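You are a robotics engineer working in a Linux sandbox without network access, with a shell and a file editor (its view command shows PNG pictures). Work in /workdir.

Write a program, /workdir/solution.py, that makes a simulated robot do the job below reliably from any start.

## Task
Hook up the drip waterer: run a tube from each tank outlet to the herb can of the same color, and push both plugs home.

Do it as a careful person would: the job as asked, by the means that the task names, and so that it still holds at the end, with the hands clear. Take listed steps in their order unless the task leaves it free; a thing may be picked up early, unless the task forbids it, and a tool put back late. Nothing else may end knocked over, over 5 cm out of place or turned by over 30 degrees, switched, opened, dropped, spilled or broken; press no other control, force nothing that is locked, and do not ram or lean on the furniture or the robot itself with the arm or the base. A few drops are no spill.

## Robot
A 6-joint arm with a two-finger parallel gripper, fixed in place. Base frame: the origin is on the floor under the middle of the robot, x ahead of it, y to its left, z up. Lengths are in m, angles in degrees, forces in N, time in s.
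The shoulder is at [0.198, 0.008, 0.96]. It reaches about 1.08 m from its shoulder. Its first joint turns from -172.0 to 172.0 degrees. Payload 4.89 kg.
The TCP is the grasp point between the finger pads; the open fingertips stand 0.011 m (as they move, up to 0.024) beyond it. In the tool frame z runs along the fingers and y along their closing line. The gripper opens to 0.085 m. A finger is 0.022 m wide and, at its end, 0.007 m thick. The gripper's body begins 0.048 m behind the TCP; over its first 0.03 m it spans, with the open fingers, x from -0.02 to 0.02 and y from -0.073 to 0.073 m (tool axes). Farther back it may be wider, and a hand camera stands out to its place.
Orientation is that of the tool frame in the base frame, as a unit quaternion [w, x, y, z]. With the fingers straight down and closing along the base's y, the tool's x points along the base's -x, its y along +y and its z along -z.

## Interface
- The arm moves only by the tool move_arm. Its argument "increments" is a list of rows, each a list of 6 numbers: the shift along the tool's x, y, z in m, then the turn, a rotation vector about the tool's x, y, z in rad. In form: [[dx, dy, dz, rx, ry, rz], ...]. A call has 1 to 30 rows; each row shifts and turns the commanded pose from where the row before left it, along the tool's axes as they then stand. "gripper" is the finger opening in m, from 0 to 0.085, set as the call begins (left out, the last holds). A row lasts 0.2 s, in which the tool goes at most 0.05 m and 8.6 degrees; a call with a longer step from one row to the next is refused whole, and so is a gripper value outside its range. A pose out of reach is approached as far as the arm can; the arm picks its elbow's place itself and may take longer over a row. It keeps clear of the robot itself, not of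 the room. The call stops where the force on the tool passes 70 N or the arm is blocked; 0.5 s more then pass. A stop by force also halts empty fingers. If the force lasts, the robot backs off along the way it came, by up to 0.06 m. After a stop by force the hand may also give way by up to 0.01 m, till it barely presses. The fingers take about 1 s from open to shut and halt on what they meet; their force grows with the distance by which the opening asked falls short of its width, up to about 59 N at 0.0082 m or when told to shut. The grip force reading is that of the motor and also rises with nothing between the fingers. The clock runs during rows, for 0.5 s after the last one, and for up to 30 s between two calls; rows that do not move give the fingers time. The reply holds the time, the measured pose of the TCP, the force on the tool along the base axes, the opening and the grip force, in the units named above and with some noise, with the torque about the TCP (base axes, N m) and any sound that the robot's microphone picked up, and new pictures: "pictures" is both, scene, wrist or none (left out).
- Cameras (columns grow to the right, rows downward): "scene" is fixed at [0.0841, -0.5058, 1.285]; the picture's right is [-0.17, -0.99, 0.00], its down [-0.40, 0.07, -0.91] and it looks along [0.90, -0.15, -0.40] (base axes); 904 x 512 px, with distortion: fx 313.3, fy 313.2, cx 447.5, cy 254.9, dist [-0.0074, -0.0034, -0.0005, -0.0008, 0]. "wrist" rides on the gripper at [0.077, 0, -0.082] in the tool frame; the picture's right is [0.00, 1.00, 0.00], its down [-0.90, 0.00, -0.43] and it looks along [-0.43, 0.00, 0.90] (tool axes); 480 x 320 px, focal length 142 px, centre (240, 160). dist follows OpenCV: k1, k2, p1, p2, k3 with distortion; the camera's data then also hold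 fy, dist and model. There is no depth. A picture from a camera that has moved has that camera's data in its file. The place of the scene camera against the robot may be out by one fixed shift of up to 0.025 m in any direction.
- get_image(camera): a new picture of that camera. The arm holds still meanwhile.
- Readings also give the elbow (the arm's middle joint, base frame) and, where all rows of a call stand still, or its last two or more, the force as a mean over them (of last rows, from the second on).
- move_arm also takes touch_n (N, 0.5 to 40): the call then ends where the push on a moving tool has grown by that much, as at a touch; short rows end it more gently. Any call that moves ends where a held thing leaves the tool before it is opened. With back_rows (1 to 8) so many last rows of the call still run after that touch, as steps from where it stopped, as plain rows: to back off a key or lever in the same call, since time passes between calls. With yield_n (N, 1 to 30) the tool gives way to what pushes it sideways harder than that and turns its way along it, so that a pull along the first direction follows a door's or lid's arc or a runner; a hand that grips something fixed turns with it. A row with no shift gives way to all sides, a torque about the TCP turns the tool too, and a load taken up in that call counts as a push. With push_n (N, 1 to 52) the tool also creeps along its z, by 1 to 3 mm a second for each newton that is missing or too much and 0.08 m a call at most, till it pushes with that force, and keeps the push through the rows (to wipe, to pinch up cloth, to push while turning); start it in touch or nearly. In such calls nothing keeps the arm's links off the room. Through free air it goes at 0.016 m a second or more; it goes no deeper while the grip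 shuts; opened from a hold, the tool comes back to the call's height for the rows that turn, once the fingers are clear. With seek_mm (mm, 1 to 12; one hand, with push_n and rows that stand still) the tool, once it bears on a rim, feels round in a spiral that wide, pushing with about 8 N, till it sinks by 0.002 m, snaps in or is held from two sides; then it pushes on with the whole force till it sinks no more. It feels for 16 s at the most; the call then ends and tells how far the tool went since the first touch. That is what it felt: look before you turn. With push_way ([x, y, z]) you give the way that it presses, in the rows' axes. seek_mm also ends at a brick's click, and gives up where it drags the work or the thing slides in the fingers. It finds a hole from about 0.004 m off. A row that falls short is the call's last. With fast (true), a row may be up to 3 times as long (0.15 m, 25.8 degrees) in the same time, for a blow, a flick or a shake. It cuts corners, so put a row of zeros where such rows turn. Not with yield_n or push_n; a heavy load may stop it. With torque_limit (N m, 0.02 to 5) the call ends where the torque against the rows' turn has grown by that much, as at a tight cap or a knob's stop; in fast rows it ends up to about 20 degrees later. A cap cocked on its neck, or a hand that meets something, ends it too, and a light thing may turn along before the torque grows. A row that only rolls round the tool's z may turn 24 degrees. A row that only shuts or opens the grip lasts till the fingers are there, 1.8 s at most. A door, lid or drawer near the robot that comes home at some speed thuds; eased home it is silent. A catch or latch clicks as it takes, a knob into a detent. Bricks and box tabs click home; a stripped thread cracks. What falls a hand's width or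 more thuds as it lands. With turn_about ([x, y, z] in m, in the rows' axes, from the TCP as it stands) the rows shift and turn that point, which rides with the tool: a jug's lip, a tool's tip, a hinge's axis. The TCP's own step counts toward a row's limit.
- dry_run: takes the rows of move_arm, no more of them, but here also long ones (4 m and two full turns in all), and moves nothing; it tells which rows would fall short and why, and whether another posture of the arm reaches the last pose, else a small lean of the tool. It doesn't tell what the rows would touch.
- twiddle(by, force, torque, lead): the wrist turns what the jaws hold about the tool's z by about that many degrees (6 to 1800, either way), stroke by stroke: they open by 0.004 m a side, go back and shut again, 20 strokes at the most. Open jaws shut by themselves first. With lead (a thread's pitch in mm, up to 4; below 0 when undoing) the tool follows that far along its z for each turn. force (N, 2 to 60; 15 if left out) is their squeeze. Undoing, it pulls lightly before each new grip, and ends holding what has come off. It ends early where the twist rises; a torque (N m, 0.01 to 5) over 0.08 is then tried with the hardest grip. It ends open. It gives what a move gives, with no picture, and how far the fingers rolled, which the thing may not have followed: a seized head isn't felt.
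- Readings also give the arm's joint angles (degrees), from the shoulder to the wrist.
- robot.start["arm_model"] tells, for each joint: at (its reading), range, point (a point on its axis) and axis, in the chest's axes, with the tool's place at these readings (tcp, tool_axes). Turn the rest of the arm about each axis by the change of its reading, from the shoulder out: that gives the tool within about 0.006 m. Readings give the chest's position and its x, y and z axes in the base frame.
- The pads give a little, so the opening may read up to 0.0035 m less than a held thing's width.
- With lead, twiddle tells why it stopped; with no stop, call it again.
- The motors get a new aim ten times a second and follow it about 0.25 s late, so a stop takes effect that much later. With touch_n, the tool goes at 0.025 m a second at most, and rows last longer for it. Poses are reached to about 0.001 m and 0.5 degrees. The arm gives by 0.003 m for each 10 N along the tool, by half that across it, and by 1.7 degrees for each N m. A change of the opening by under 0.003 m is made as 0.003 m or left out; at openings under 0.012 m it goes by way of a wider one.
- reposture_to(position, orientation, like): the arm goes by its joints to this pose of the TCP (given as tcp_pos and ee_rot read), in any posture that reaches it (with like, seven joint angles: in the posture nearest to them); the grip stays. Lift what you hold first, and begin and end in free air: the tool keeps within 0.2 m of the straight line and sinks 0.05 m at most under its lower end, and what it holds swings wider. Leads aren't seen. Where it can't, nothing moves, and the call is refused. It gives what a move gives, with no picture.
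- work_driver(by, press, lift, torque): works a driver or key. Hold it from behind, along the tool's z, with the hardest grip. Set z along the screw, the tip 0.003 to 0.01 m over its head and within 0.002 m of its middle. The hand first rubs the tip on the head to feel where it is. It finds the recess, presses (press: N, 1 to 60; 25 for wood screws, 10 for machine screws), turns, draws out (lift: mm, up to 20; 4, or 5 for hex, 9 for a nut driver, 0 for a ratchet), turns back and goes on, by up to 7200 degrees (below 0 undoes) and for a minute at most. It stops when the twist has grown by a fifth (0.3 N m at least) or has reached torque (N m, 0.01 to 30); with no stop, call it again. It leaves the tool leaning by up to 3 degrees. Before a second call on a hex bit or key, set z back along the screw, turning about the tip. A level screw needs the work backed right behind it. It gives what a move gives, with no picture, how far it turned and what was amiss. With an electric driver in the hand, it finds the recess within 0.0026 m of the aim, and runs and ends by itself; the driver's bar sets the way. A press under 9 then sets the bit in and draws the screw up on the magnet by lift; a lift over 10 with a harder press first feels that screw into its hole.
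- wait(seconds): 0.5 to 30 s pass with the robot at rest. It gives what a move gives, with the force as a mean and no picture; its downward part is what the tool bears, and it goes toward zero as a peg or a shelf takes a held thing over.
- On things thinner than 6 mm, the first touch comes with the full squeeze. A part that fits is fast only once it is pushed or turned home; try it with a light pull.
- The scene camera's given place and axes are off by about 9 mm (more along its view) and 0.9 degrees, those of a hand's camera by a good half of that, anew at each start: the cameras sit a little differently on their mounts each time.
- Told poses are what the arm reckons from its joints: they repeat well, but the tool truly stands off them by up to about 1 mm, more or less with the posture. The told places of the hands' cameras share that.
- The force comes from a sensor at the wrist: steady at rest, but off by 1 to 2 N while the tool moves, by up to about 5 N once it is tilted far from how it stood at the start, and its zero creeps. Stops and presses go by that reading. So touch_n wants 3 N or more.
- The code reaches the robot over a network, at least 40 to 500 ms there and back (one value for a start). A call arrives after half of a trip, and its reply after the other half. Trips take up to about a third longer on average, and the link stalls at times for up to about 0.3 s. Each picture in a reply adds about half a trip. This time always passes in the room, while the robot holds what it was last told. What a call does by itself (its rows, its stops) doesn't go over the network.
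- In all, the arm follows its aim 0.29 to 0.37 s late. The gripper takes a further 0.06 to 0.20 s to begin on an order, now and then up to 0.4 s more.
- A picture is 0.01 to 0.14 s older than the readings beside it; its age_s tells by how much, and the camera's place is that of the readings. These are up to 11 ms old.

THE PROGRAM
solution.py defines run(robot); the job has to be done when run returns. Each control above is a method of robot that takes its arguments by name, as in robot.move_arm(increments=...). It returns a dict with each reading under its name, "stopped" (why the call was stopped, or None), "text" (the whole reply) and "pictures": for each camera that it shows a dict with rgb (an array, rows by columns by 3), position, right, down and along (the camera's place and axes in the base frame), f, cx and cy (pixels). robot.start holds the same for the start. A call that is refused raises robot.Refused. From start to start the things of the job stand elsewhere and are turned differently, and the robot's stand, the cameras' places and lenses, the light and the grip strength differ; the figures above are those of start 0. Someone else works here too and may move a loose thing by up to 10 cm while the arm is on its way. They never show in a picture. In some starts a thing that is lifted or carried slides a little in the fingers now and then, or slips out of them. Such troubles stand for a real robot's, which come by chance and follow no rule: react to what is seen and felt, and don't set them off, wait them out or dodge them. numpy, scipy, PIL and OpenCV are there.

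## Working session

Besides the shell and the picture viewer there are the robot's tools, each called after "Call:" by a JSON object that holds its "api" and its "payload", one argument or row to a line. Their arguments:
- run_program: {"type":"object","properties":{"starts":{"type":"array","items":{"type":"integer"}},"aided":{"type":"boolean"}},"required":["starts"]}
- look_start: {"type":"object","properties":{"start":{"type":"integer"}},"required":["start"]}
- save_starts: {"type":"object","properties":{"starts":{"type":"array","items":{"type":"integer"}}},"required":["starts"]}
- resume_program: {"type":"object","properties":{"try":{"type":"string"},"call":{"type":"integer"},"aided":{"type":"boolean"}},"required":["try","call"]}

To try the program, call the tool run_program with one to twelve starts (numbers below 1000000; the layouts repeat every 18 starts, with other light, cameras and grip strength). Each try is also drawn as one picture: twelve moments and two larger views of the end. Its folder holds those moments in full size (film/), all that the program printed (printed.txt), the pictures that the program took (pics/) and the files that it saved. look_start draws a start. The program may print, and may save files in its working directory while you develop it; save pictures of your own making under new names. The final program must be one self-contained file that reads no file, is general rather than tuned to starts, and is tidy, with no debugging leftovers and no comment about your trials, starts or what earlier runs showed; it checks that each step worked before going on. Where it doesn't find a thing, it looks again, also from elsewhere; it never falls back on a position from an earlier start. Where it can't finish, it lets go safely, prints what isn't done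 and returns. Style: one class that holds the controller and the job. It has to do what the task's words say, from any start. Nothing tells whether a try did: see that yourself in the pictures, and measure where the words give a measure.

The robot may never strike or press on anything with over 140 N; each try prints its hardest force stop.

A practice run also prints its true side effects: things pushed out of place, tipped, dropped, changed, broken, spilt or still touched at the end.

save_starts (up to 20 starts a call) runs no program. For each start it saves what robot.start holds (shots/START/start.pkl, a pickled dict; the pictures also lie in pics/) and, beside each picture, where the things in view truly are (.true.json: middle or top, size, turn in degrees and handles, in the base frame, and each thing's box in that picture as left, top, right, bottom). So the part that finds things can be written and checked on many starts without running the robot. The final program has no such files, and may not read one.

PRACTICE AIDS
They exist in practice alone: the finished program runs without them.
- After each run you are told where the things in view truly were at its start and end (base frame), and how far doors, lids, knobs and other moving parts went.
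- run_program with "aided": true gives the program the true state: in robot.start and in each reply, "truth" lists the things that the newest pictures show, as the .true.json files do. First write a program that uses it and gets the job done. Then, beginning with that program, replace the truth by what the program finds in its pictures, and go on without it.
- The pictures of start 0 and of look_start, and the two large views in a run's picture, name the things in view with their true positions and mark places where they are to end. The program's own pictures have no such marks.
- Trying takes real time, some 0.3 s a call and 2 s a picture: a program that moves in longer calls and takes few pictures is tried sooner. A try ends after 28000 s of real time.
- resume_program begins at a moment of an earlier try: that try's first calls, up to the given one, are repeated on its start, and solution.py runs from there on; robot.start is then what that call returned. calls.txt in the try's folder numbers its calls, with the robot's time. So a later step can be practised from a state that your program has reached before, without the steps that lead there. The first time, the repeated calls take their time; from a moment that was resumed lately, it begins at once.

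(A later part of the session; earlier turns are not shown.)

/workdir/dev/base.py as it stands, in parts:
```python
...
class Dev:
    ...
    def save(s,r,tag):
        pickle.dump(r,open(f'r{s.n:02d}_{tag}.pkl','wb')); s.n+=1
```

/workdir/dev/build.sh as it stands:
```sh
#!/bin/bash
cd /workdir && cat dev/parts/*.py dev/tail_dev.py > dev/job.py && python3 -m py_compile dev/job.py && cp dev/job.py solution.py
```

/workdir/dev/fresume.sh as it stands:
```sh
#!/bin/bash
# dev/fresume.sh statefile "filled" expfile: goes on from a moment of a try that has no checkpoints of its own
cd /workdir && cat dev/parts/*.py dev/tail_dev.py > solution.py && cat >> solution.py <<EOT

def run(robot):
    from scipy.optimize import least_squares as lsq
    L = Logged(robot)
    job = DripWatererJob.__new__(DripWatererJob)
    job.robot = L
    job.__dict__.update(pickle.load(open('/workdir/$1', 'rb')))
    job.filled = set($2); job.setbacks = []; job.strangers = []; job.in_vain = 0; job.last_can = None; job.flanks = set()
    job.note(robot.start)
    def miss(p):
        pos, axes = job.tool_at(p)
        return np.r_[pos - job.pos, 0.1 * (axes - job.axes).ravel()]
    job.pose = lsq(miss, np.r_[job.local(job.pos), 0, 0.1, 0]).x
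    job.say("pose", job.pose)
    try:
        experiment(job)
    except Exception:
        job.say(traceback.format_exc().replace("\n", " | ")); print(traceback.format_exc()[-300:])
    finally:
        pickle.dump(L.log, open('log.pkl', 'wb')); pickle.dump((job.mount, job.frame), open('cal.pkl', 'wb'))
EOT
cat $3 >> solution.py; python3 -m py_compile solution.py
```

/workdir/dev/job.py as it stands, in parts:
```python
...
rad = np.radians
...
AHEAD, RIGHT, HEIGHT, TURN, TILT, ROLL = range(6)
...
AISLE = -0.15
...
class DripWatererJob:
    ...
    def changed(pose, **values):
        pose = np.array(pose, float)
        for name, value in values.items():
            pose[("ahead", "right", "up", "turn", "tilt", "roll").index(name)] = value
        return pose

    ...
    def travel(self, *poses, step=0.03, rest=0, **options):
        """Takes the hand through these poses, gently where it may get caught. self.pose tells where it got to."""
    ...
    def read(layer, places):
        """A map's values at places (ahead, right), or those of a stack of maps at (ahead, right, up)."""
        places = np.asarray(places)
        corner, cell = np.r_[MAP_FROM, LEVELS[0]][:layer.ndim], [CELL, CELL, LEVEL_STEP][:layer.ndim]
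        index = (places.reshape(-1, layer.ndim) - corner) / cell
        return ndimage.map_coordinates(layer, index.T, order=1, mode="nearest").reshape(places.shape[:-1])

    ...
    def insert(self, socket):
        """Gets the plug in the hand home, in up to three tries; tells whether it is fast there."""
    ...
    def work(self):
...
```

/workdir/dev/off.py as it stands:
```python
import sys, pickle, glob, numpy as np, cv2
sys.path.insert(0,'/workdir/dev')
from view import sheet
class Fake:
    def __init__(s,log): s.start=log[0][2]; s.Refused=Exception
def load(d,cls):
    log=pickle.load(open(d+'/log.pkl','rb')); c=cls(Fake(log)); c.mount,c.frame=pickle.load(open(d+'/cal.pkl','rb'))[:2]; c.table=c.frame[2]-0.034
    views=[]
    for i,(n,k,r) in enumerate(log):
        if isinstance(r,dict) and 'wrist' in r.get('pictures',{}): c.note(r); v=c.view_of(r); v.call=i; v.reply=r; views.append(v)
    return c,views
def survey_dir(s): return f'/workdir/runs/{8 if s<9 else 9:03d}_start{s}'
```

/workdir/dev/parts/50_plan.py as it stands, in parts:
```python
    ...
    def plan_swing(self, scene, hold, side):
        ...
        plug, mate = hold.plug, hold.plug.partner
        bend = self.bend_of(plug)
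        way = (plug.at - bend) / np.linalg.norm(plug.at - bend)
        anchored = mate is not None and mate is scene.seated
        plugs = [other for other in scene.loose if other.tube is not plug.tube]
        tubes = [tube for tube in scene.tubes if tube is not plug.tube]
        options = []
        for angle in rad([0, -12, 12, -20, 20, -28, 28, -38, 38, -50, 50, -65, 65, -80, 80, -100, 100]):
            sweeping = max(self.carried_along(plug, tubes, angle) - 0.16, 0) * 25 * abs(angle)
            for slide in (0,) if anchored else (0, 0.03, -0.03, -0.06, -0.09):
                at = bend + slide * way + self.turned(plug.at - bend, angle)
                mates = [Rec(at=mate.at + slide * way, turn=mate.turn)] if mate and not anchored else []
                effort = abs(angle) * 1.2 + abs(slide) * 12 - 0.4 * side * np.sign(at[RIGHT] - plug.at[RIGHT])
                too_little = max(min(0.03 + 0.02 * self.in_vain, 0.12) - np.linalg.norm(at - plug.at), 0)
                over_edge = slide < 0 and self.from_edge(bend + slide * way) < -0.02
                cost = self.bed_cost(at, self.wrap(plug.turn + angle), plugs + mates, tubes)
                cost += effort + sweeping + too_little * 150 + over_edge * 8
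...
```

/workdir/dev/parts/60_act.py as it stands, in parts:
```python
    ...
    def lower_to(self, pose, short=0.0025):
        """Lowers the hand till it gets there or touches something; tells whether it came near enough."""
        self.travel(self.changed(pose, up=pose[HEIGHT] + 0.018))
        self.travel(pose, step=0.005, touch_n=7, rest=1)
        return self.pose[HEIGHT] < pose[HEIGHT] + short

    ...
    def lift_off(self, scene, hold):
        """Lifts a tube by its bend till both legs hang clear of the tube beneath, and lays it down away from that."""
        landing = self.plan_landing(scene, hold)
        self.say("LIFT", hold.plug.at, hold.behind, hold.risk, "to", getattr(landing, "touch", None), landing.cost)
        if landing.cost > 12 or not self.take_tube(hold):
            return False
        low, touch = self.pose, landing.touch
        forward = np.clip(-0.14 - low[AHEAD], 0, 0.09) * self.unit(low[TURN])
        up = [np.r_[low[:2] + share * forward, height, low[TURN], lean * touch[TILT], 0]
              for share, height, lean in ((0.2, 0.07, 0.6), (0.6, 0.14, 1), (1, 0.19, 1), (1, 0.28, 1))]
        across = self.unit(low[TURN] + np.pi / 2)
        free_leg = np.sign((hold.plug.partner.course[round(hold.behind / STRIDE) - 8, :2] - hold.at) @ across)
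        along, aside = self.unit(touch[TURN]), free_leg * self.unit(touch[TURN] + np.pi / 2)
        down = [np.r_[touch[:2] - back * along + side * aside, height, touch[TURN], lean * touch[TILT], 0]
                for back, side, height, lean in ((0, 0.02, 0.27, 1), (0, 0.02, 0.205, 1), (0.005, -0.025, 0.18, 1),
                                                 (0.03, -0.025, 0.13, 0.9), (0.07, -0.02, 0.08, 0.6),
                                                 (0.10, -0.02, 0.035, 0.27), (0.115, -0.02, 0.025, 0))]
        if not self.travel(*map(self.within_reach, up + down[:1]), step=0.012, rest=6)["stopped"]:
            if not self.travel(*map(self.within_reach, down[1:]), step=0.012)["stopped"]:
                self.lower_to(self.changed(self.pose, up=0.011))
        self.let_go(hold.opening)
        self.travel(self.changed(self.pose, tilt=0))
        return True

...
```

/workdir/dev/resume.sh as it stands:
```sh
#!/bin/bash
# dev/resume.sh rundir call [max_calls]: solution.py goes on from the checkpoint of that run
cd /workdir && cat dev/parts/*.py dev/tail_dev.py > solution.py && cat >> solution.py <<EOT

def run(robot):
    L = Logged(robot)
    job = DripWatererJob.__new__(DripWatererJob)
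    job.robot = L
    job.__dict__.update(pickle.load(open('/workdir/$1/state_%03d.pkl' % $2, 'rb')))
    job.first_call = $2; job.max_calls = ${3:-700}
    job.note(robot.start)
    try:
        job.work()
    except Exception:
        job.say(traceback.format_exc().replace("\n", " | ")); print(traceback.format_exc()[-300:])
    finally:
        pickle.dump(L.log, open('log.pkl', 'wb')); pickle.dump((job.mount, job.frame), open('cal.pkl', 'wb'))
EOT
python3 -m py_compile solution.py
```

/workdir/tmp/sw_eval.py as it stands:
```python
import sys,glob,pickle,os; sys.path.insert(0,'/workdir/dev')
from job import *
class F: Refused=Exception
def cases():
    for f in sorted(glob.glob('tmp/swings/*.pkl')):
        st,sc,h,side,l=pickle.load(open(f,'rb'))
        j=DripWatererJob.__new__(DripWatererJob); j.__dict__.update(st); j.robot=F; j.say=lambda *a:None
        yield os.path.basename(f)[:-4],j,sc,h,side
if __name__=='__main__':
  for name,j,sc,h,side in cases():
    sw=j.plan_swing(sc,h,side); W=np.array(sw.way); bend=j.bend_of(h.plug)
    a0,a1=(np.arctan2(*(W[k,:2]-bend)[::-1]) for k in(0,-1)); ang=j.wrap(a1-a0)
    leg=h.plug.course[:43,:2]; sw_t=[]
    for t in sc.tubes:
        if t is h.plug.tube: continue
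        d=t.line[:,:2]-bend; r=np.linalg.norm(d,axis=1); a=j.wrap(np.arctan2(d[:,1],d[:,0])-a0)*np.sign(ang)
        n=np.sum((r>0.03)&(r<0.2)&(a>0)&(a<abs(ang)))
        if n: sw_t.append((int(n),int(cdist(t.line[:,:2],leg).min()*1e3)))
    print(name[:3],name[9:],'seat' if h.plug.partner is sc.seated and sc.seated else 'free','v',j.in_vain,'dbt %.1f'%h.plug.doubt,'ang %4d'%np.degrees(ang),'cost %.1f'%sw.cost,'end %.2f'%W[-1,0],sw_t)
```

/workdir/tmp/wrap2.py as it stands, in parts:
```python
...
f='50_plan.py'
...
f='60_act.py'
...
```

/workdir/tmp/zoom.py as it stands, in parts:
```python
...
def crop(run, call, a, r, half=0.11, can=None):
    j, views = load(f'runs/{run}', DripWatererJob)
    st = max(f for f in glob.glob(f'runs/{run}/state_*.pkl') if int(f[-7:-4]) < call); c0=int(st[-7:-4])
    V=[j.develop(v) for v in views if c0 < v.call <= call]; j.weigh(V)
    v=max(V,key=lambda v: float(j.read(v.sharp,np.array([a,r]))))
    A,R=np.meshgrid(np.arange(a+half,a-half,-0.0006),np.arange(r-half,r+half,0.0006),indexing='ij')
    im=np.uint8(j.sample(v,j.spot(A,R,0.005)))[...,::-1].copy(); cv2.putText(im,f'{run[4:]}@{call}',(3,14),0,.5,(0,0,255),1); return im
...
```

```bash
cd /workdir && sed -i 's/angle) - 0.16, 0) \* 25 \* abs(angle)/angle) - 0.2, 0) * 35 * abs(angle)/' dev/parts/50_plan.py && cat dev/parts/*.py dev/tail_dev.py > dev/job.py && python3 tmp/sw_eval.py > tmp/sw_after.txt; diff tmp/sw_before.txt tmp/sw_after.txt
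sed -n 228,248p runs/058_start1061/calls.txt | tr '\n' ';'
cat > tmp/x1061.py <<'EOF'

def experiment(job):
    job.strangers = [(Rec(at=np.array([-0.029, -0.058]), turn=rad(-15)), 6)]
    job.shut = False
    job.max_calls = 420
    job.work()
EOF
python3 - <<'EOF'
import pickle,sys
sys.path.insert(0,'dev')
s=pickle.load(open('runs/059_start1061/state_042.pkl','rb')); print({k:(v if k not in('mount','frame') else '') for k,v in s.items() if k not in ('axes',)})
EOF
sed -n 78,100p dev/parts/00_head.py; cat dev/parts/10_motion.py | head -150
```

```text
34c34
< 052 2002_542 seat v 0 dbt 0.0 ang   35 cost 4.1 end -0.24 [(50, 1), (6, 1)]
---
> 052 2002_542 seat v 0 dbt 0.0 ang   35 cost 4.2 end -0.24 [(50, 1), (6, 1)]
62c62
< 053 2014_475 free v 0 dbt 0.0 ang   47 cost 0.8 end -0.20 [(42, 0)]
---
> 053 2014_475 free v 0 dbt 0.0 ang   21 cost 2.5 end -0.19 [(42, 0)]
69c69
< 053 2016_243 seat v 0 dbt 0.1 ang   99 cost 7.0 end -0.19 [(31, 126), (36, 16), (87, 0)]
---
> 053 2016_243 seat v 0 dbt 0.1 ang   34 cost 8.0 end -0.09 [(3, 16), (13, 0)]
72c72
< 053 2016_537 seat v 2 dbt 0.0 ang   34 cost 2.0 end -0.23 []
---
> 053 2016_537 seat v 2 dbt 0.0 ang   34 cost 4.2 end -0.23 []
89c89
< 058 1061_268 seat v 0 dbt 0.5 ang -123 cost 3.4 end -0.24 [(80, 35), (41, 141), (93, 0)]
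---
> 058 1061_268 seat v 0 dbt 0.5 ang  -46 cost 6.4 end -0.11 [(15, 35), (63, 0)]
228 698.9 s move_arm;229 702.2 s move_arm;230 703.3 s move_arm;231 704.8 s move_arm;232 706.9 s move_arm;233 708.5 s move_arm;234 710.4 s move_arm;235 715.7 s move_arm;236 718.8 s move_arm;237 721.0 s move_arm;238 723.3 s move_arm;239 725.5 s move_arm;240 727.8 s move_arm;241 729.6 s move_arm;242 730.9 s move_arm;243 734.6 s move_arm;244 737.1 s move_arm;245 739.8 s move_arm;246 742.0 s move_arm;247 744.3 s move_arm;248 746.5 s move_arm;{'mount': '', 'frame': '', 'table': namespace(front=np.float64(-0.2819999999999999), left=np.float64(-0.4020000000000039), right=0.45), 'outlet_of': {0: 9, 1: 7, 2: 11, 3: 8, 4: 13, 5: 10, 6: 12}, 'filled': {5}, 'pose': array([-0.01190133,  0.12916201,  0.07044799,  0.        ,  0.31415927,
        0.        ]), 'strangers': [(namespace(at=array([0.04005315, 0.28787652]), turn=np.float64(-0.6283185307179588)), 25), (namespace(at=array([-0.10285724,  0.22249165]), turn=np.float64(0.03430892045642744)), np.float64(0.0)), (namespace(at=array([-0.10252073, -0.093     ]), turn=np.float64(0.10471975511965978)), 25), (namespace(at=array([-0.03171676, -0.34840828]), turn=np.float64(-0.4667465079915187)), 25), (namespace(at=array([-0.10350988, -0.06373802]), turn=np.float64(0.10471975511965978)), 25), (namespace(at=array([-0.04745443, -0.1499529 ]), turn=np.float64(0.19329353219218823)), 25), (namespace(at=array([-0.0513703 ,  0.06475024]), turn=np.float64(0.40922017443398234)), 25), (namespace(at=array([-0.0142964 , -0.31199166]), turn=np.float64(-0.41887902047863906)), 25), (namespace(at=array([-0.04088382, -0.18965715]), turn=np.float64(0.1988689720485864)), 25), (namespace(at=array([0.01703801, 0.25548631]), turn=np.float64(-0.6283185307179588)), 25), (namespace(at=array([-0.04149677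, -0.05990587]), turn=np.float64(-0.183252216404526)), 25), (namespace(at=array([-0.03844193, -0.07783922]), turn=np.float64(-0.057349387753177564)), 25), (namespace(at=array([-0.03355214,  0.03483767]), turn=np.float64(0.41357704328824935)), 25)], 'flanks': {np.float64(1.0), np.float64(-1.0)}, 'in_vain': 0, 'last_can': None, 'setbacks': [], 'snaps': 1, 'pops': 0, 'puzzled': False, 'shut': False, 'pos': array([ 0.3365, -0.5955,  0.831 ]), 'force': array([-1. , -0.4,  1.5]), 'moment': array([ 0.1 , -0.09,  0.04]), 'gap': 0.0252, 'fell_short': False, 'arm': namespace(base=array([6.01e-02, 1.00e-04, 9.60e-01]), upper=np.float64(0.42493759207206583), fore=np.float64(0.39195894285262445), offset=np.float64(0.1339739), wrist=np.float64(0.10002781000000001), hand=np.float64(0.24209733)), 'max_calls': 14}
        self.frame = self.table = None
        self.outlet_of = {}
        self.filled = set()
        self.pose = None
        self.strangers = []
        self.flanks = {-1, 1}
        self.in_vain = 0
        self.last_can = None
        self.setbacks = []
        self.snaps = self.pops = 0
        self.puzzled = self.shut = False
        self.note(robot.start)
        self.arm = self.measure_arm(robot.start)

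    # Geometry

    @staticmethod
    def heading(yaw):
        return np.array([np.cos(yaw), np.sin(yaw), 0.0])

    @staticmethod
    def unit(turn):
        return np.stack([np.cos(turn), np.sin(turn)], -1)
    # Moving the arm

    def note(self, reply):
        """Keeps the readings of a reply, and counts the plugs that were heard to snap in or to pop out."""
        w, x, y, z = reply["ee_rot"]
        self.pos = np.array(reply["tcp_pos"], float)
        self.axes = Rotation.from_quat([x, y, z, w]).as_matrix()
        steady = "mean force" in reply and not reply.get("stopped")
        self.force = np.array(reply["mean force" if steady else "force"], float)
        self.moment = np.array(reply["moment"], float)
        self.gap = reply["finger_gap"]
        self.fell_short = any(name.startswith("out of reach") for name in reply)
        self.snaps += (reply.get("heard") or "").count("snap")
        self.pops += (reply.get("heard") or "").count("pop")
        return reply

    @staticmethod
    def measure_arm(start):
        model = start["arm_model"]
        point, axis = np.array(model["point"]), np.array(model["axis"])

        def across(a, b):
            return np.linalg.norm(np.cross(point[b] - point[a], axis[1]))

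        return Rec(base=start["chest position"] + point[0], upper=across(1, 3), fore=across(3, 4),
                   offset=(point[5] - point[0]) @ axis[1], wrist=abs((point[6] - point[5]) @ axis[5]),
                   hand=(model["tcp"] - point[5]) @ axis[6])

    def posture(self, pos, axes):
        """The first joint's angle for this tool pose, and the arm's leeway: of its length, or from the mast."""
        arm = self.arm
        wrist = pos - arm.hand * axes[:, 2] - arm.base
        pan = np.arctan2(wrist[1], wrist[0]) - np.arcsin(min(arm.offset / np.hypot(*wrist[:2]), 1.0))
        outward, normal = self.heading(pan), self.heading(pan + np.pi / 2)
        link = np.cross(axes[:, 2], normal)
        stretch = wrist - arm.offset * normal - arm.wrist * link / np.linalg.norm(link)
        length, reach = np.linalg.norm(stretch), stretch @ outward
        fold = np.arccos(min((arm.upper ** 2 + length ** 2 - arm.fore ** 2) / (2 * arm.upper * length), 1.0))
        elbow = arm.upper * np.cos(np.arctan2(stretch[2], reach) + fold)
        out, aside = np.array([outward[:2], normal[:2]]) @ (MAST - arm.base[:2])
        return pan, min(arm.upper + arm.fore - length,
                        np.hypot(out - elbow, aside - np.clip(aside, 0, arm.offset)) - ELBOW_ROOM,
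                        np.hypot(out - np.clip(out, elbow, reach), aside) - ELBOW_ROOM,
                        np.hypot(out - reach, aside) - WRIST_ROOM)

    def leeway(self, pose):
        return self.posture(*self.tool_at(pose))[1]

    def turn_range(self, pose):
        """Between which headings the wrist can turn the hand at this place."""
        pan, _ = self.posture(*self.tool_at(pose))
        return self.wrap(self.frame[3] - pan) + rad([-160, 160])

    def reachable(self, pose, spare=0.012):
        least, most = self.turn_range(pose)
        return self.leeway(pose) > spare and least < pose[TURN] < most

    def within_reach(self, pose, spare=0.012):
        """The pose, shifted level as far as it takes for the arm to reach it."""
        pose = np.array(pose, float)
        for _ in range(30):
            leeway = self.leeway(pose)
            if leeway > spare:
                break
            slope = np.array([self.leeway(pose + 0.001 * step) - leeway for step in np.eye(6)[:2]])
            pose[:2] += 0.01 * slope / max(np.linalg.norm(slope), 1e-9)
        return pose

    def run_rows(self, rows, pictures="none", **options):
        if "gripper" in options:
            self.shut = options["gripper"] == 0
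        while True:
            part, rows = rows[:30], rows[30:]
            reply = self.note(self.robot.move_arm(increments=part, pictures="none" if rows else pictures, **options))
            if self.fell_short and not reply["stopped"]:
                reply["stopped"] = "out of reach"
            if reply["stopped"] or not rows:
                return reply

    def rows_through(self, stations, step):
        """The increments that take the tool through these stations, each a place and its axes."""
        rows, pos, axes = [], self.pos, self.axes
        for next_pos, next_axes in stations:
            shift, turn = next_pos - pos, Rotation.from_matrix(axes.T @ next_axes).as_rotvec()
            count = max(1, int(np.ceil(max(np.linalg.norm(shift) / step, np.linalg.norm(turn) / rad(8.4)))))
            for i in range(count):
                facing = axes @ Rotation.from_rotvec(turn * i / count).as_matrix()
                rows.append((np.r_[facing.T @ shift, turn] / count).tolist())
            pos, axes = next_pos, next_axes
        return rows

    def move(self, pos, axes, step=0.04, rest=0, **options):
        return self.run_rows(self.rows_through([(pos, axes)], step) + [STILL] * rest, **options)

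    def swing_toward(self, pos, axes):
        """Turns the arm about its base till it points the way that it does with the tool at this pose."""
        angle = self.posture(pos, axes)[0] - self.posture(self.pos, self.axes)[0]
        turns = Rotation.from_rotvec(np.linspace(0, angle, 11)[1:, None] * UP).as_matrix()
        stations = [(self.arm.base + turn @ (self.pos - self.arm.base), turn @ self.axes) for turn in turns]
        self.run_rows(self.rows_through(stations, 0.04))

    def travel(self, *poses, step=0.03, rest=0, **options):
        """Takes the hand through these poses, gently where it may get caught. self.pose tells where it got to."""
        path = [self.pose]
        for pose in poses:
            change = pose - path[-1]
            count = int(np.ceil(max(np.linalg.norm(change[:3]) / step, np.linalg.norm(change[3:]) / rad(7), 1e-6)))
            path += [self.within_reach(between, 0) for between in np.linspace(path[-1], pose, count + 1)[1:]]
        stations = [self.tool_at(pose) for pose in path]
        if any(self.depth_in_arcs(pose) > 0 for pose in path):
            options.setdefault("touch_n", 15)
        reply = self.run_rows(self.rows_through(stations[1:], 0.048) + [STILL] * rest, **options)
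        self.pose = path[-1]
        if reply["stopped"]:
            nearest = np.argmin([np.linalg.norm(pos - self.pos) + 0.05 * np.linalg.norm(axes - self.axes)
                                 for pos, axes in stations])
            self.pose = path[nearest]
            self.pose = self.true_pose()
            self.say("STOPPED", self.pose, self.force, reply["stopped"][:60])
        return reply

    def true_pose(self):
        """The commanded pose, shifted to where the hand is measured to be."""
        return self.pose + np.r_[(self.pos - self.tool_at(self.pose)[0]) @ self.waterer_axes(), 0, 0, 0]

    def nudge(self, shift, rows=1, rest=0, **options):
        """Shifts the commanded pose by (ahead, right, up), whatever the load on the hand."""
        row = np.r_[self.axes.T @ self.waterer_axes() @ shift / rows, 0, 0, 0].tolist()
        self.pose = self.pose + np.r_[shift, 0, 0, 0]
        return self.run_rows([row] * rows + [STILL] * rest, **options)

    def load_since(self, idle):
        return (self.force - idle) @ self.waterer_axes()

    def ease(self, idle, keep=0.0):
        """Gives way to the load on the hand, till no more than this push ahead is left."""
        self.run_rows([STILL] * 2)
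        for _ in range(5):
            load = self.load_since(idle)
            load[AHEAD] = min(load[AHEAD] + keep, 0)
            if np.linalg.norm(load) < 3:
                break
            self.nudge(load * GIVE, rows=2, rest=2)
        self.pose = self.true_pose()

    def set_fingers(self, opening, **options):
        return self.run_rows([STILL] * 4, gripper=opening, **options)
```

```bash
cd /workdir && cat > tmp/x1061.py <<'EOF'

def experiment(job):
    job.strangers = [(Rec(at=np.array([-0.029, -0.058]), turn=rad(-15)), 6)]
    job.shut = False
    job.max_calls = 750
    job.work()
EOF
dev/fresume.sh runs/059_start1061/state_042.pkl "{5,10,6,12,4}" tmp/x1061.py
```

```text
(no output)
```

Call:
{"api": "resume_program", "payload": {
  "try": "058_start1061",
  "call": 242
}}

```text
start 1061: the program ran to its end; ended at 2302 s after 575 calls; force stops 0; side effects: dr tube2 a on the floor; dr tube2 b on the floor; dr tube3 a on the floor; dr tube3 b on the floor; picture: runs/060_start1061/film.png
truly, at the start (base frame, m): drip tube middle [0.561, -0.236, 0.743]; tube plug middle [0.667, -0.251, 0.747], turned -109.0 degrees; tube plug middle [0.654, -0.289, 0.747], turned -109.0 degrees; drip tube middle [0.472, -0.281, 0.743]; tube plug middle [0.548, -0.357, 0.747], turned -146.0 degrees; tube plug middle [0.515, -0.38, 0.747], turned -146.0 degrees; drip tube middle [0.358, -0.31, 0.744]; tube plug middle [0.436, -0.381, 0.747], turned -142.0 degrees; tube plug middle [0.414, -0.401, 0.747], turned -140.0 degrees; drip tube middle [0.382, -0.377, 0.744]; tube plug middle [0.471, -0.438, 0.747], turned -134.0 degrees; tube plug middle [0.456, -0.448, 0.747], turned -123.0 degrees; drip tube middle [0.342, -0.426, 0.745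]; tube plug middle [0.395, -0.521, 0.747], turned -159.0 degrees; tube plug middle [0.36, -0.528, 0.747], turned -158.0 degrees; drip tube middle [0.167, -0.714, 0.743]
truly, at the end (base frame, m): drip tube middle [0.402, -0.507, 0.841]; tube plug middle [0.46, -0.628, 0.898], turned -135.0 degrees; tube plug middle [0.48, -0.467, 0.774], turned -134.0 degrees; drip tube middle [0.495, -0.431, 0.831]; tube plug middle [0.596, -0.492, 0.898], turned -135.0 degrees; tube plug middle [0.435, -0.512, 0.774], turned -136.0 degrees; drip tube middle [0.142, -0.23, 0.034]; drip tube middle [0.306, -0.595, 0.844]; tube plug middle [0.37, -0.719, 0.897], turned 44.0 degrees; tube plug middle [0.39, -0.558, 0.774], turned -134.0 degrees; drip tube middle [0.317, -0.603, 0.85]; tube plug middle [0.415, -0.674, 0.898], turned -135.0 degrees; tube plug middle [0.299, -0.648, 0.774], turned -135.0 degrees; drip tube middle [0.395, -0.539, 0.834]; tube plug middle [0.345, -0.603, 0.774], turned -136.0 degrees; tube plug middle [0.506, -0.583, 0.898], turned -134.0 degrees
Not done: cans [1, 2], counted from the left, are not hooked up.
```

```bash
cd /workdir && grep -v "push\|seek\| gap\| before\|pick" runs/060_start1061/out.txt | cut -c1-210 | head -40; cat > tmp/maps.py <<'EOF'
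import sys,glob
from PIL import Image, ImageDraw
d=sys.argv[1]; a,b=int(sys.argv[2]),int(sys.argv[3])
N=[k for k in sorted(int(f[-7:-4]) for f in glob.glob(d+'/map_*.png')) if a<=k<=b][:12]
M=Image.new('RGB',(480*3,240*((len(N)+2)//3)))
for i,k in enumerate(N):
    im=Image.open(d+'/map_%03d.png'%k).crop((60,55,540,295)); ImageDraw.Draw(im).text((5,5),'%d'%k,fill=(255,0,0)); M.paste(im,(i%3*480,i//3*240))
M.save('tmp/v2.png')
EOF
python3 tmp/maps.py runs/060_start1061 0 200
```

```text
[0] pose [-0.16   0.29   0.15   0.002  0.139 -0.001]
[8] look 6 costs [68. 12. 13.] doubt [0.8 0.  0. ] top [0.039 0.006 0.006] under [((0.02), (0.01))]
[19] end for end? [-0.291 -0.097] 4 4
[19] look 5 costs [13. 11.] doubt [0. 0.] top [0.006 0.006] under []
[27] look 6 costs [12. 13.] doubt [0. 0.] top [0.006 0.006] under [((-0.03), (0.0))]
[38] look 5 costs [34. 13. 10.] doubt [0. 0. 0.] top [0.046 0.006 0.006] under []
[38] FINISH 4 [-0.291 -0.098] 0.0026 under 0
[38]  risk 12.0
[38] drag  [-0.291 -0.098] -105.8422 [-0.176 -0.073  0.042  2.087] 0.3959
[38] hold [-0.272 -0.042  0.024  1.285  0.     0.   ] 0.054 1.4485 0.018
[42] STOPPED [-0.272 -0.041  0.028  1.285  0.     0.   ] [-0.6 -0.7  0.7] stopped in row 5: the force on the tool changed by as much a
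[44] FAILED to take the tube
[53] look 5 costs [67. 11. 11.] doubt [0.6 0.  0. ] top [0.038 0.006 0.006] under []
[64] end for end? [-0.291 -0.098] 4 4
[64] look 5 costs [12. 11.] doubt [0. 0.] top [0.006 0.006] under []
[64] FINISH 4 None None under 0
[64] overhang? [-0.226  0.027  0.042] 0.0558 12.7731
[64] hold [-0.217  0.04   0.036  0.953  0.     0.   ] 0.218 1.8753 0.018
[85] look 6 costs [22. 11. 11.] doubt [0. 0. 0.] top [0.04  0.006 0.006] under []
[96] look 5 costs [23. 12. 11.] doubt [0. 0. 0.] top [0.04  0.006 0.006] under []
[96] FINISH 4 [-0.188  0.285] 0.0004 under 0
[104]  corrected [-0.002 -0.    -0.002] 12.0
[126] look 4 costs [11. 11.] doubt [0. 0.] top [0.006 0.006] under []
[137] look 4 costs [11. 10.] doubt [0. 0.] top [0.006 0.006] under []
[137] START 3 3.0105 under 0
[169] look 3 costs [17. 11.] doubt [0. 0.] top [0.033 0.005] under []
[180] look 3 costs [18. 12.] doubt [0. 0.] top [0.033 0.006] under []
[180] FINISH 3 [-0.134 -0.141] 0.0002 under 0
[211] look 2 costs [11.] doubt [0.] top [0.007] under []
[222] look 2 costs [12.] doubt [0.] top [0.006] under []
[222] START 2 3.3946 under 0
[255] look 1 costs [16.] doubt [0.] top [0.034] under []
[266] look 1 costs [17.] doubt [0.] top [0.04] under []
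[266] FINISH 2 [-0.164 -0.226] 0.0001 under 0
[296] look 0 costs [] doubt [] top [] under []
[307] look 0 costs [] doubt [] top [] under []
[315] look 0 costs [] doubt [] top [] under []
[326] look 0 costs [] doubt [] top [] under []
[334] look 0 costs [] doubt [] top [] under []
[345] look 0 costs [] doubt [] top [] under []
```

View /workdir/tmp/v2.png

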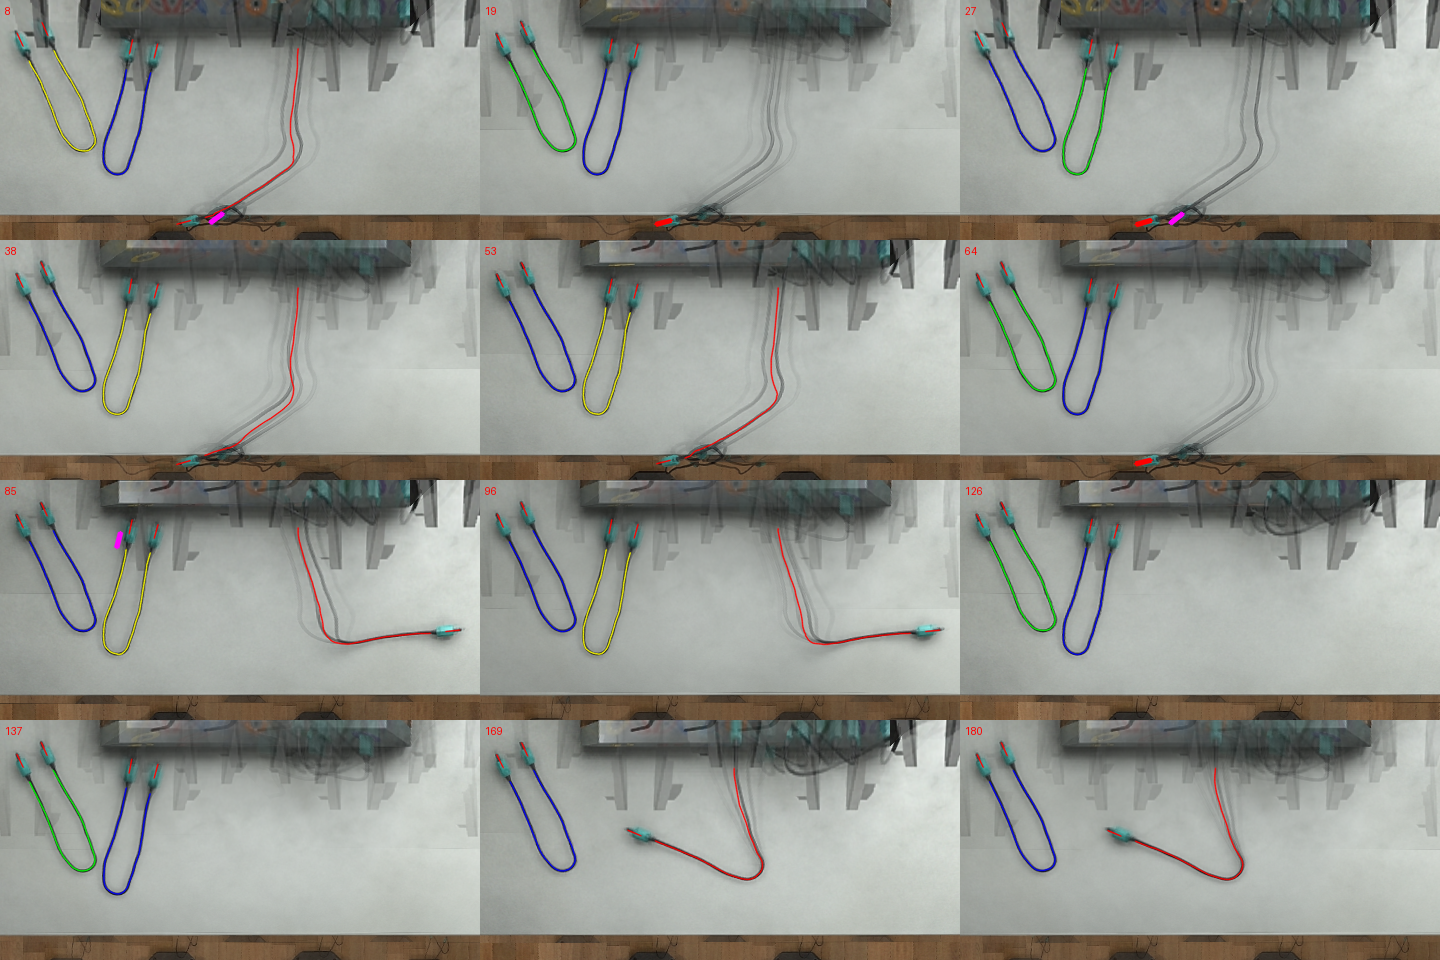

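```bash
cd /workdir && cat runs/058_start1061/pics/247_wrist.json | head -c 700; echo; wc -l runs/058_start1061/calls.txt; ls runs/058_start1061/pics | sort -n | tail -2; awk 'NR>=185 && NR<=243 {printf "%d:%.1f ", $1, $2-p} {p=$2}' runs/058_start1061/calls.txt; echo; grep -v move_arm runs/058_start1061/calls.txt | head; ls runs/060_start1061/pics | head -5; wc -l runs/059_start1061/calls.txt; ls runs/059_start1061/pics | tail -2;  python3 -c "
import pickle
L=pickle.load(open('runs/059_start1061/log.pkl','rb')); print(len(L),[i for i,(n,k,r) in enumerate(L) if r.get('pictures')])"; ls runs/059_start1061/pics/*wrist.png | xargs -n1 basename | cut -c1-3 | tr '\n' ' '
```

```text
{"position": [0.0746, -0.5587, 0.9781], "right": [0.7085, 0.7058, 0.0006], "down": [0.5889, -0.5915, 0.5507], "along": [0.3891, -0.3897, -0.8347], "f": 141.9, "cx": 240.0, "cy": 160.0, "age_s": 0.028}
828 runs/058_start1061/calls.txt
892_wrist.json
892_wrist.png
185:2.6 186:2.3 187:1.4 188:11.2 189:1.6 190:1.8 191:8.3 192:1.3 193:1.8 194:1.7 195:1.7 196:1.4 197:1.7 198:1.7 199:1.7 200:2.1 201:2.4 202:6.7 203:1.7 204:2.6 205:2.2 206:2.2 207:2.3 208:2.2 209:3.1 210:9.8 211:1.3 212:4.3 213:2.6 214:2.6 215:2.3 216:2.2 217:2.2 218:2.3 219:2.2 220:2.6 221:7.5 222:1.3 223:7.3 224:8.9 225:1.8 226:1.9 227:2.3 228:7.7 229:3.3 230:1.1 231:1.5 232:2.1 233:1.6 234:1.9 235:5.3 236:3.1 237:2.2 238:2.3 239:2.2 240:2.3 241:1.8 242:1.3 243:3.7 
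291_wrist.json
291_wrist.png
292_wrist.json
292_wrist.png
293_wrist.json
43 runs/059_start1061/calls.txt
042_wrist.json
042_wrist.png
44 [0, 1, 2, 3, 4, 5, 6, 7, 8, 9, 10, 11, 12, 15, 16, 17, 18, 19, 20, 21, 24, 30]
000 001 002 004 005 007 008 009 011 012 014 015 017 021 022 024 025 026 028 029 034 042 
```

Call:
{"api": "resume_program", "payload": {
  "try": "058_start1061",
  "call": 201
}}

```text
start 1061: the program ran to its end; ended at 2012 s after 462 calls; force stops 0; side effects: none; picture: runs/061_start1061/film.png
truly, at the start (base frame, m): drip tube middle [0.561, -0.236, 0.743]; tube plug middle [0.667, -0.251, 0.747], turned -109.0 degrees; tube plug middle [0.654, -0.289, 0.747], turned -109.0 degrees; drip tube middle [0.472, -0.281, 0.743]; tube plug middle [0.548, -0.357, 0.747], turned -146.0 degrees; tube plug middle [0.515, -0.38, 0.747], turned -146.0 degrees; drip tube middle [0.358, -0.31, 0.744]; tube plug middle [0.436, -0.381, 0.747], turned -142.0 degrees; tube plug middle [0.414, -0.401, 0.747], turned -140.0 degrees; drip tube middle [0.382, -0.377, 0.744]; tube plug middle [0.471, -0.438, 0.747], turned -134.0 degrees; tube plug middle [0.456, -0.448, 0.747], turned -123.0 degrees; drip tube middle [0.342, -0.426, 0.745]; tube plug middle [0.395, -0.521, 0.747], turned -159.0 degrees; tube plug middle [0.36, -0.528, 0.747], turned -158.0 degrees; drip tube middle [0.167, -0.714, 0.743]
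truly, at the end (base frame, m): drip tube middle [0.402, -0.506, 0.841]; tube plug middle [0.461, -0.628, 0.898], turned -135.0 degrees; tube plug middle [0.48, -0.467, 0.774], turned -134.0 degrees; drip tube middle [0.498, -0.434, 0.832]; tube plug middle [0.596, -0.492, 0.898], turned -135.0 degrees; tube plug middle [0.435, -0.512, 0.774], turned -135.0 degrees; drip tube middle [0.555, -0.373, 0.847]; tube plug middle [0.526, -0.422, 0.774], turned -136.0 degrees; tube plug middle [0.641, -0.447, 0.898], turned -134.0 degrees; drip tube middle [0.483, -0.416, 0.835]; tube plug middle [0.57, -0.377, 0.774], turned 46.0 degrees; drip tube middle [0.314, -0.591, 0.845]; tube plug middle [0.37, -0.719, 0.898], turned -136.0 degrees; tube plug middle [0.39, -0.558, 0.774], turned -134.0 degrees; drip tube middle [0.317, -0.603, 0.85]; tube plug middle [0.415, -0.674, 0.898], turned -135.0 degrees
All tubes are hooked up.
```

```bash
cd /workdir && grep -v "push\|seek\| gap\| before\|pick" runs/061_start1061/out.txt | cut -c1-190 | head -34; python3 tmp/maps.py runs/061_start1061 0 260; cat dev/judge.py | head -40
```

```text
[0] pose [-0.013  0.065  0.068 -0.     0.315  0.   ]
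[9] look 8 costs [ 9. 11. 12. 12.] doubt [0.  0.  0.  0.1] top [0.006 0.007 0.006 0.006] under [((-0.05), (-0.08))]
[20] look 8 costs [11. 13. 10. 12.] doubt [0.  0.  0.  0.1] top [0.007 0.006 0.006 0.006] under [((-0.05), (-0.08))]
[28] look 8 costs [11. 11. 12. 12.] doubt [0.  0.  0.  0.1] top [0.007 0.006 0.006 0.006] under [((-0.05), (-0.08))]
[39] look 9 costs [22. 12. 10.  9. 12.] doubt [0.2 0.  0.  0.  0.2] top [0.04  0.006 0.007 0.006 0.007] under [((-0.05), (0.02)), ((-0.05), (-0.08))]
[39] FINISH 4 [-0.022  0.034] 0.1829 under 0
[39]  risk inf
[39] drag  [-0.022  0.034] 30.1769 [-0.112 -0.075  0.027 -0.307] 6.3643
[39] hold [-0.075  0.002  0.007  0.511  0.     0.   ] 0.066 1.6553 0.018
[47] STOPPED [-0.112 -0.076  0.016 -0.307  0.     0.   ] [ 0.  -0.8 -0.1] stopped in row 5: the force on the tool changed by as much a
[59] look 9 costs [20. 11. 11. 11. 14.] doubt [0.8 0.  0.  0.  0.8] top [0.033 0.006 0.006 0.006 0.011] under [((-0.08), (-0.01)), ((-0.08), (-0.01)), ((-0.08), (-0.07)), ((-0.19), (-0.01)),
[59] FINISH 4 [-0.101 -0.146] 0.8374 under 0
[59]  risk 6.4967
[59] drag  [-0.101 -0.146] -69.9955 [-0.175 -0.115  0.038 -1.674] 2.3797
[59] hold [-0.121 -0.1    0.02  -1.253  0.     0.   ] 0.054 4.5701 0.018
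[67] STOPPED [-0.175 -0.115  0.011 -1.674  0.     0.   ] [ 0.  -0.2  2.3] stopped in row 5: the force on the tool changed by as much a
[79] look 9 costs [18. 11. 12. 12. 15.] doubt [0.8 0.  0.  0.  0.8] top [0.034 0.006 0.006 0.006 0.011] under [((-0.07), (-0.02)), ((-0.07), (-0.02)), ((-0.07), (-0.07)), ((-0.19), (-0.02)),
[79] FINISH 4 [-0.174 -0.164] 0.7517 under 0
[79]  risk 2.25
[79] drag  [-0.174 -0.164] -96.0 [-0.225 -0.116  0.024  1.019] 5.9424
[79] hold [-0.169 -0.122  0.009  1.429  0.     0.   ] 0.038 2.1916 0.018
[98] look 9 costs [19. 11. 10. 16. 11.] doubt [0.8 0.  0.  0.8 0. ] top [0.033 0.007 0.007 0.012 0.006] under [((-0.07), (-0.02)), ((-0.07), (-0.02)), ((-0.07), (-0.07)), ((-0.07), (-0.02)),
[98] FINISH 4 [-0.203 -0.165] 0.8254 under 0
[98]  risk 1.5
[98] drag  [-0.203 -0.165] -112.809 [-0.11  -0.102  0.024  1.744] 8.2765
[98] hold [-0.186 -0.126  0.009  1.169  0.     0.   ] 0.038 0.5051 0.018
[106] STOPPED [-0.109 -0.102  0.019  1.744  0.     0.   ] [-0.3 -0.1  0.2] stopped in row 4: the force on the tool changed by as much a
[118] look 9 costs [18. 11. 11. 11. 16.] doubt [0.8 0.  0.  0.  0.8] top [0.034 0.007 0.007 0.006 0.012] under [((-0.0), (-0.07)), ((-0.07), (-0.0)), ((-0.07), (-0.07)), ((-0.07), (-0.07)), 
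[118] FINISH 4 [-0.044 -0.107] 0.7518 under 1
[118] LIFT [-0.101 -0.048] 0.158 4.7414 to [-0.167  0.157  0.26  -1.047 -0.785  0.   ] -0.8084
[118] hold [-0.253 -0.031  0.008 -0.007  0.     0.   ] 0.158 4.7414 0.018
[141] look 9 costs [17. 11. 11. 10. 12.] doubt [0. 0. 0. 0. 0.] top [0.031 0.007 0.007 0.005 0.008] under [((0.03), (-0.06)), ((-0.19), (-0.06)), ((-0.06), (0.03))]
[141] FINISH 4 [-0.044 -0.059] 0.0114 under 1
[160]   pull 0.0148 None None
import sys; sys.path.insert(0,'/workdir/dev')
from off import *; from job import *
OUT={0:9,1:7,2:11,3:8,4:13,5:10,6:12}
for d in sys.argv[1:]:
    log=pickle.load(open(d+'/log.pkl','rb')); j=DripWatererJob(Fake(log)); j.mount,j.frame=pickle.load(open(d+'/cal.pkl','rb'))[:2]
    if j.frame is None: print(d,'no frame'); continue
    seats=np.array([j.seat(k) for k in range(14)]); pairs={}
    for n,k,r in [x for x in log if x[2].get('pictures')]:
        T=r.get('truth',[])
        for i,t in enumerate(T[:-2]):
            if t['name']=='drip tube' and T[i+1]['name']==T[i+2]['name']=='tube plug':
                P=[j.local(np.array(T[i+x]['centre'])) for x in (1,2)]; s=[int(np.argmin(np.linalg.norm(seats-p,axis=1))) for p in P]
                e=[np.linalg.norm(seats[a]-p) for a,p in zip(s,P)]
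                if max(e)<0.01: pairs[min(s)]=(max(s),max(e))
    bad=[c for c in pairs if OUT.get(c)!=pairs[c][0] or pairs[c][1]>0.005]
    hard=[(i,r['stopped'][-90:][:0]+r['stopped'].split('limit at ')[1].split(' ')[0]) for i,(n,k,r) in enumerate(log) if 'passed its limit' in str(r.get('stopped'))]
    heard=[(i,r['heard']) for i,(n,k,r) in enumerate(log) if r.get('heard') and r['heard']!='snap']
    left=[i for i,(n,k,r) in enumerate(log) if r.get('stopped') and not any(w in r['stopped'] for w in ('sank','passed its limit','changed by as much'))]
    print(d[5:],'calls',len(log),'pairs seen',len(pairs),'bad',bad,'hard',hard,'heard',heard,'other',[(i,log[i][2]['stopped'][15:55]) for i in left])
```

View /workdir/tmp/v2.png

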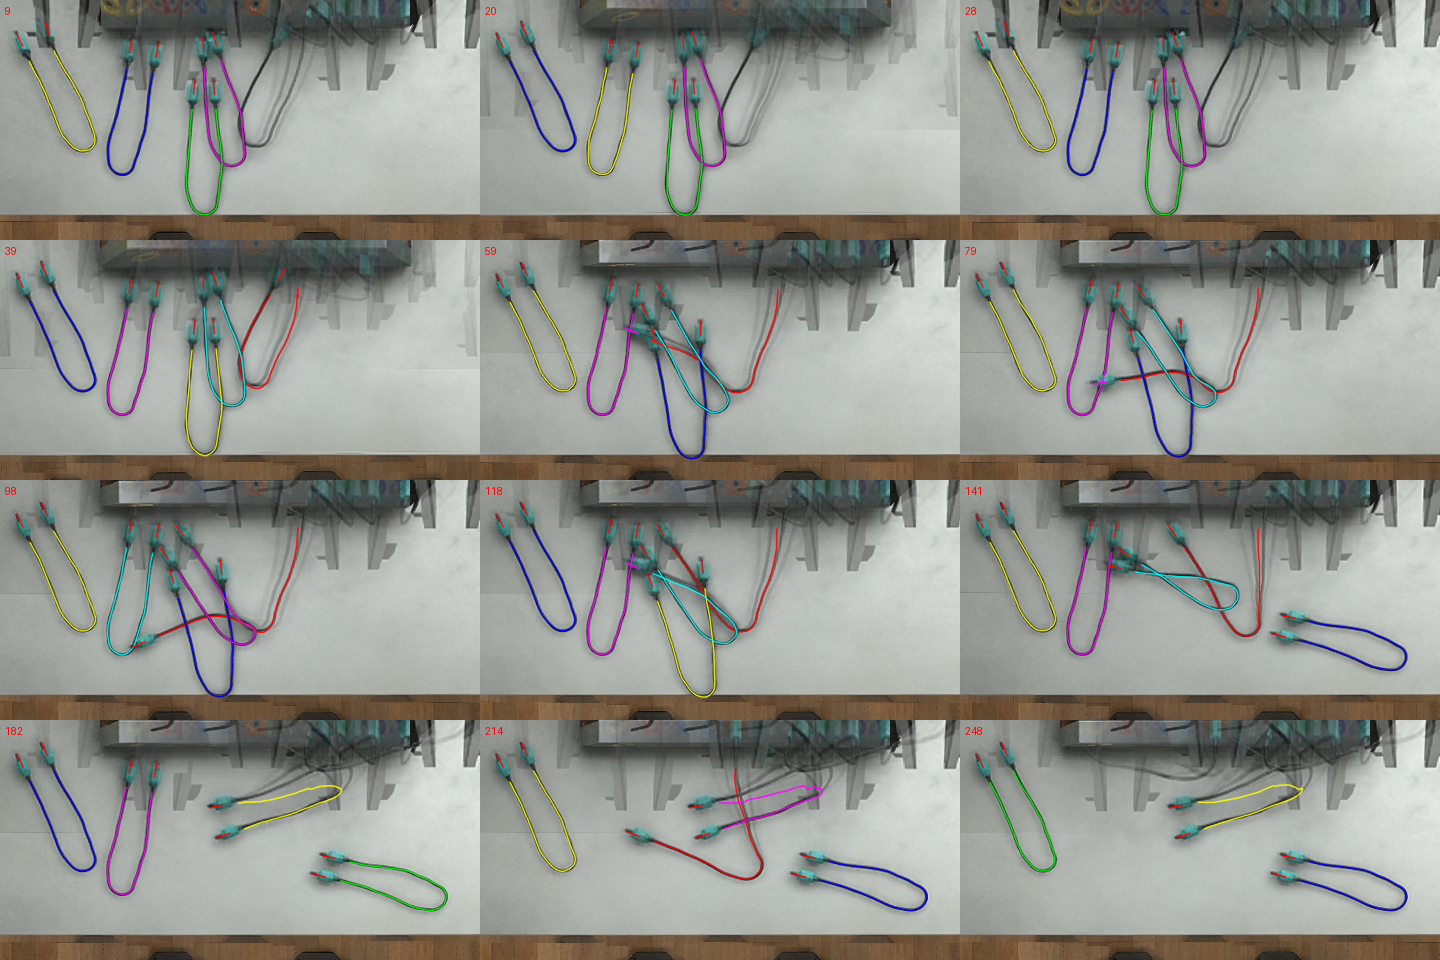

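```bash
cd /workdir && dev/build.sh
```

```text
(no output)
```

Call:
{"api": "run_program", "payload": {
  "starts": [1056]
}}

```text
start 1056: the program ran to its end; ended at 1819 s after 576 calls; force stops 1, the hardest at 72 N; side effects: none; picture: runs/062_start1056/film.png
truly, at the start (base frame, m): drip tube middle [0.284, 0.442, 0.744]; tube plug middle [0.37, 0.511, 0.747], turned -61.0 degrees; tube plug middle [0.393, 0.451, 0.748], turned -75.0 degrees; drip tube middle [0.381, 0.458, 0.743]; tube plug middle [0.452, 0.534, 0.747], turned -58.0 degrees; tube plug middle [0.486, 0.499, 0.747], turned -59.0 degrees; drip tube middle [0.484, 0.353, 0.746]; tube plug middle [0.526, 0.451, 0.747], turned 160.0 degrees; tube plug middle [0.545, 0.433, 0.749], turned 135.0 degrees; drip tube middle [0.51, 0.353, 0.749]; tube plug middle [0.595, 0.406, 0.748], turned 131.0 degrees; tube plug middle [0.614, 0.375, 0.747], turned 95.0 degrees; drip tube middle [0.61, 0.187, 0.743]; tube plug middle [0.657, 0.282, 0.747], turned -37.0 degrees; tube plug middle [0.689, 0.261, 0.747], turned -38.0 degrees; drip tube middle [0.594, 0.122, 0.745]
truly, at the end (base frame, m): drip tube middle [0.649, 0.333, 0.837]; tube plug middle [0.77, 0.39, 0.898], turned -45.0 degrees; tube plug middle [0.609, 0.409, 0.774], turned -45.0 degrees; drip tube middle [0.577, 0.429, 0.827]; tube plug middle [0.634, 0.525, 0.898], turned -45.0 degrees; tube plug middle [0.654, 0.364, 0.774], turned -45.0 degrees; drip tube middle [0.739, 0.24, 0.841]; tube plug middle [0.86, 0.299, 0.898], turned -45.0 degrees; tube plug middle [0.699, 0.319, 0.774], turned -44.0 degrees; drip tube middle [0.706, 0.33, 0.867]; tube plug middle [0.724, 0.435, 0.898], turned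 -46.0 degrees; tube plug middle [0.744, 0.273, 0.774], turned 135.0 degrees; drip tube middle [0.559, 0.412, 0.832]; tube plug middle [0.518, 0.499, 0.774], turned -44.0 degrees; tube plug middle [0.68, 0.48, 0.898], turned -44.0 degrees; drip tube middle [0.514, 0.482, 0.847]
All tubes are hooked up.
```

```bash
cd /workdir && python3 - <<'EOF'
import pickle,numpy as np
L=pickle.load(open('runs/062_start1056/log.pkl','rb'))
for i,(n,k,r) in enumerate(L):
    if 'passed its limit' in str(r.get('stopped')):
        print(i,n,{a:b for a,b in k.items() if a!='increments'},len(k['increments']),np.round(k['increments'][0],4),r['stopped'],r['force']); I=i
import re
for l in open('runs/062_start1056/out.txt'):
    m=re.match(r'\[(\d+)\]',l)
    if m and I-22<=int(m[1])<=I+12: print(l[:200].rstrip())
EOF
```

```text
128 move_arm {'pictures': 'none'} 30 [-0.0017  0.0004 -0.0091  0.0012  0.0857 -0.0015] stopped in row 30: the force on the tool passed its limit at 72 N (the readings are from after the stop); the commanded pose is now the measured one [19.4, -4.8, -21.4]
[106]   push 25.2519 -6.3552 [-25.252  -1.544   2.58 ] None 0.0148
[107]   push 37.4771 -6.0017 [-37.477  -0.623   3.   ] None 0.0148
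[108]   push 35.6597 -1.6175 [-35.66   -0.377  -0.37 ] snap 0.0148
[111]   pushed snap
[122] look 11 costs [62. 13. 16. 21. 38. 23.] doubt [0.9 0.  0.  0.  0.  0. ] top [0.054 0.007 0.006 0.007 0.011 0.006] under [((0.05), (-0.06)), ((0.09), (0.05)), ((0.09), (0.05)), ((0.09), (0.14)),
[122] FINISH 5 [-0.091 -0.065] 0.9191 under 1
[122] LIFT [-0.048 -0.126] 0.158 3.1152 to [-0.147 -0.139  0.26  -0.524 -0.785  0.   ] -1.7423
[122] hold [-0.132 -0.002  0.007 -0.866  0.     0.   ] 0.158 3.1152 0.018
[127]  gap 0.0048
[128] STOPPED [-0.133 -0.035  0.248 -0.792 -0.785  0.   ] [ 19.4  -4.8 -21.4] stopped in row 30: the force on the tool passed its limit at
[139] look 11 costs [12. 17. 24. 21. 22.] doubt [0.  0.  0.1 0.1 0. ] top [0.007 0.012 0.014 0.007 0.006] under [((0.14), (0.04)), ((0.14), (0.04)), ((0.14), (0.13)), ((0.14), (0.13)), ((0.04), (0.13)
```

```bash
cd /workdir && python3 - <<'EOF'
p='dev/parts/60_act.py'; s=open(p).read()
old='''        if not self.travel(*map(self.within_reach, up + down[:1]), step=0.012, rest=6)["stopped"]:
            if not self.travel(*map(self.within_reach, down[1:]), step=0.012)["stopped"]:
                self.lower_to(self.changed(self.pose, up=0.011))
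'''
new='''        if self.travel(*map(self.within_reach, up + down[:1]), step=0.012, rest=6, touch_n=12)["stopped"]:
            down = [self.pose, self.changed(self.pose, ahead=min(self.pose[AHEAD], AISLE), up=0.03, tilt=0)]
        if not self.travel(*map(self.within_reach, down[1:]), step=0.012)["stopped"]:
            self.lower_to(self.changed(self.pose, up=0.011))
'''
assert old in s
s=s.replace(old,new)
s=s.replace('''        """Lifts a tube by its bend till both legs hang clear of the tube beneath, and lays it down away from that."""
''','''        """Lifts a tube by its bend till both legs hang clear of the tube beneath, and lays it down away from that.

        A tube that goes taut on the way is lowered where it is.
        """
''')
open(p,'w').write(s)
EOF
ls runs/062_start1056/state_1* ; dev/resume.sh runs/062_start1056 113 75
```

```text
runs/062_start1056/state_113.pkl
runs/062_start1056/state_131.pkl
runs/062_start1056/state_188.pkl
```

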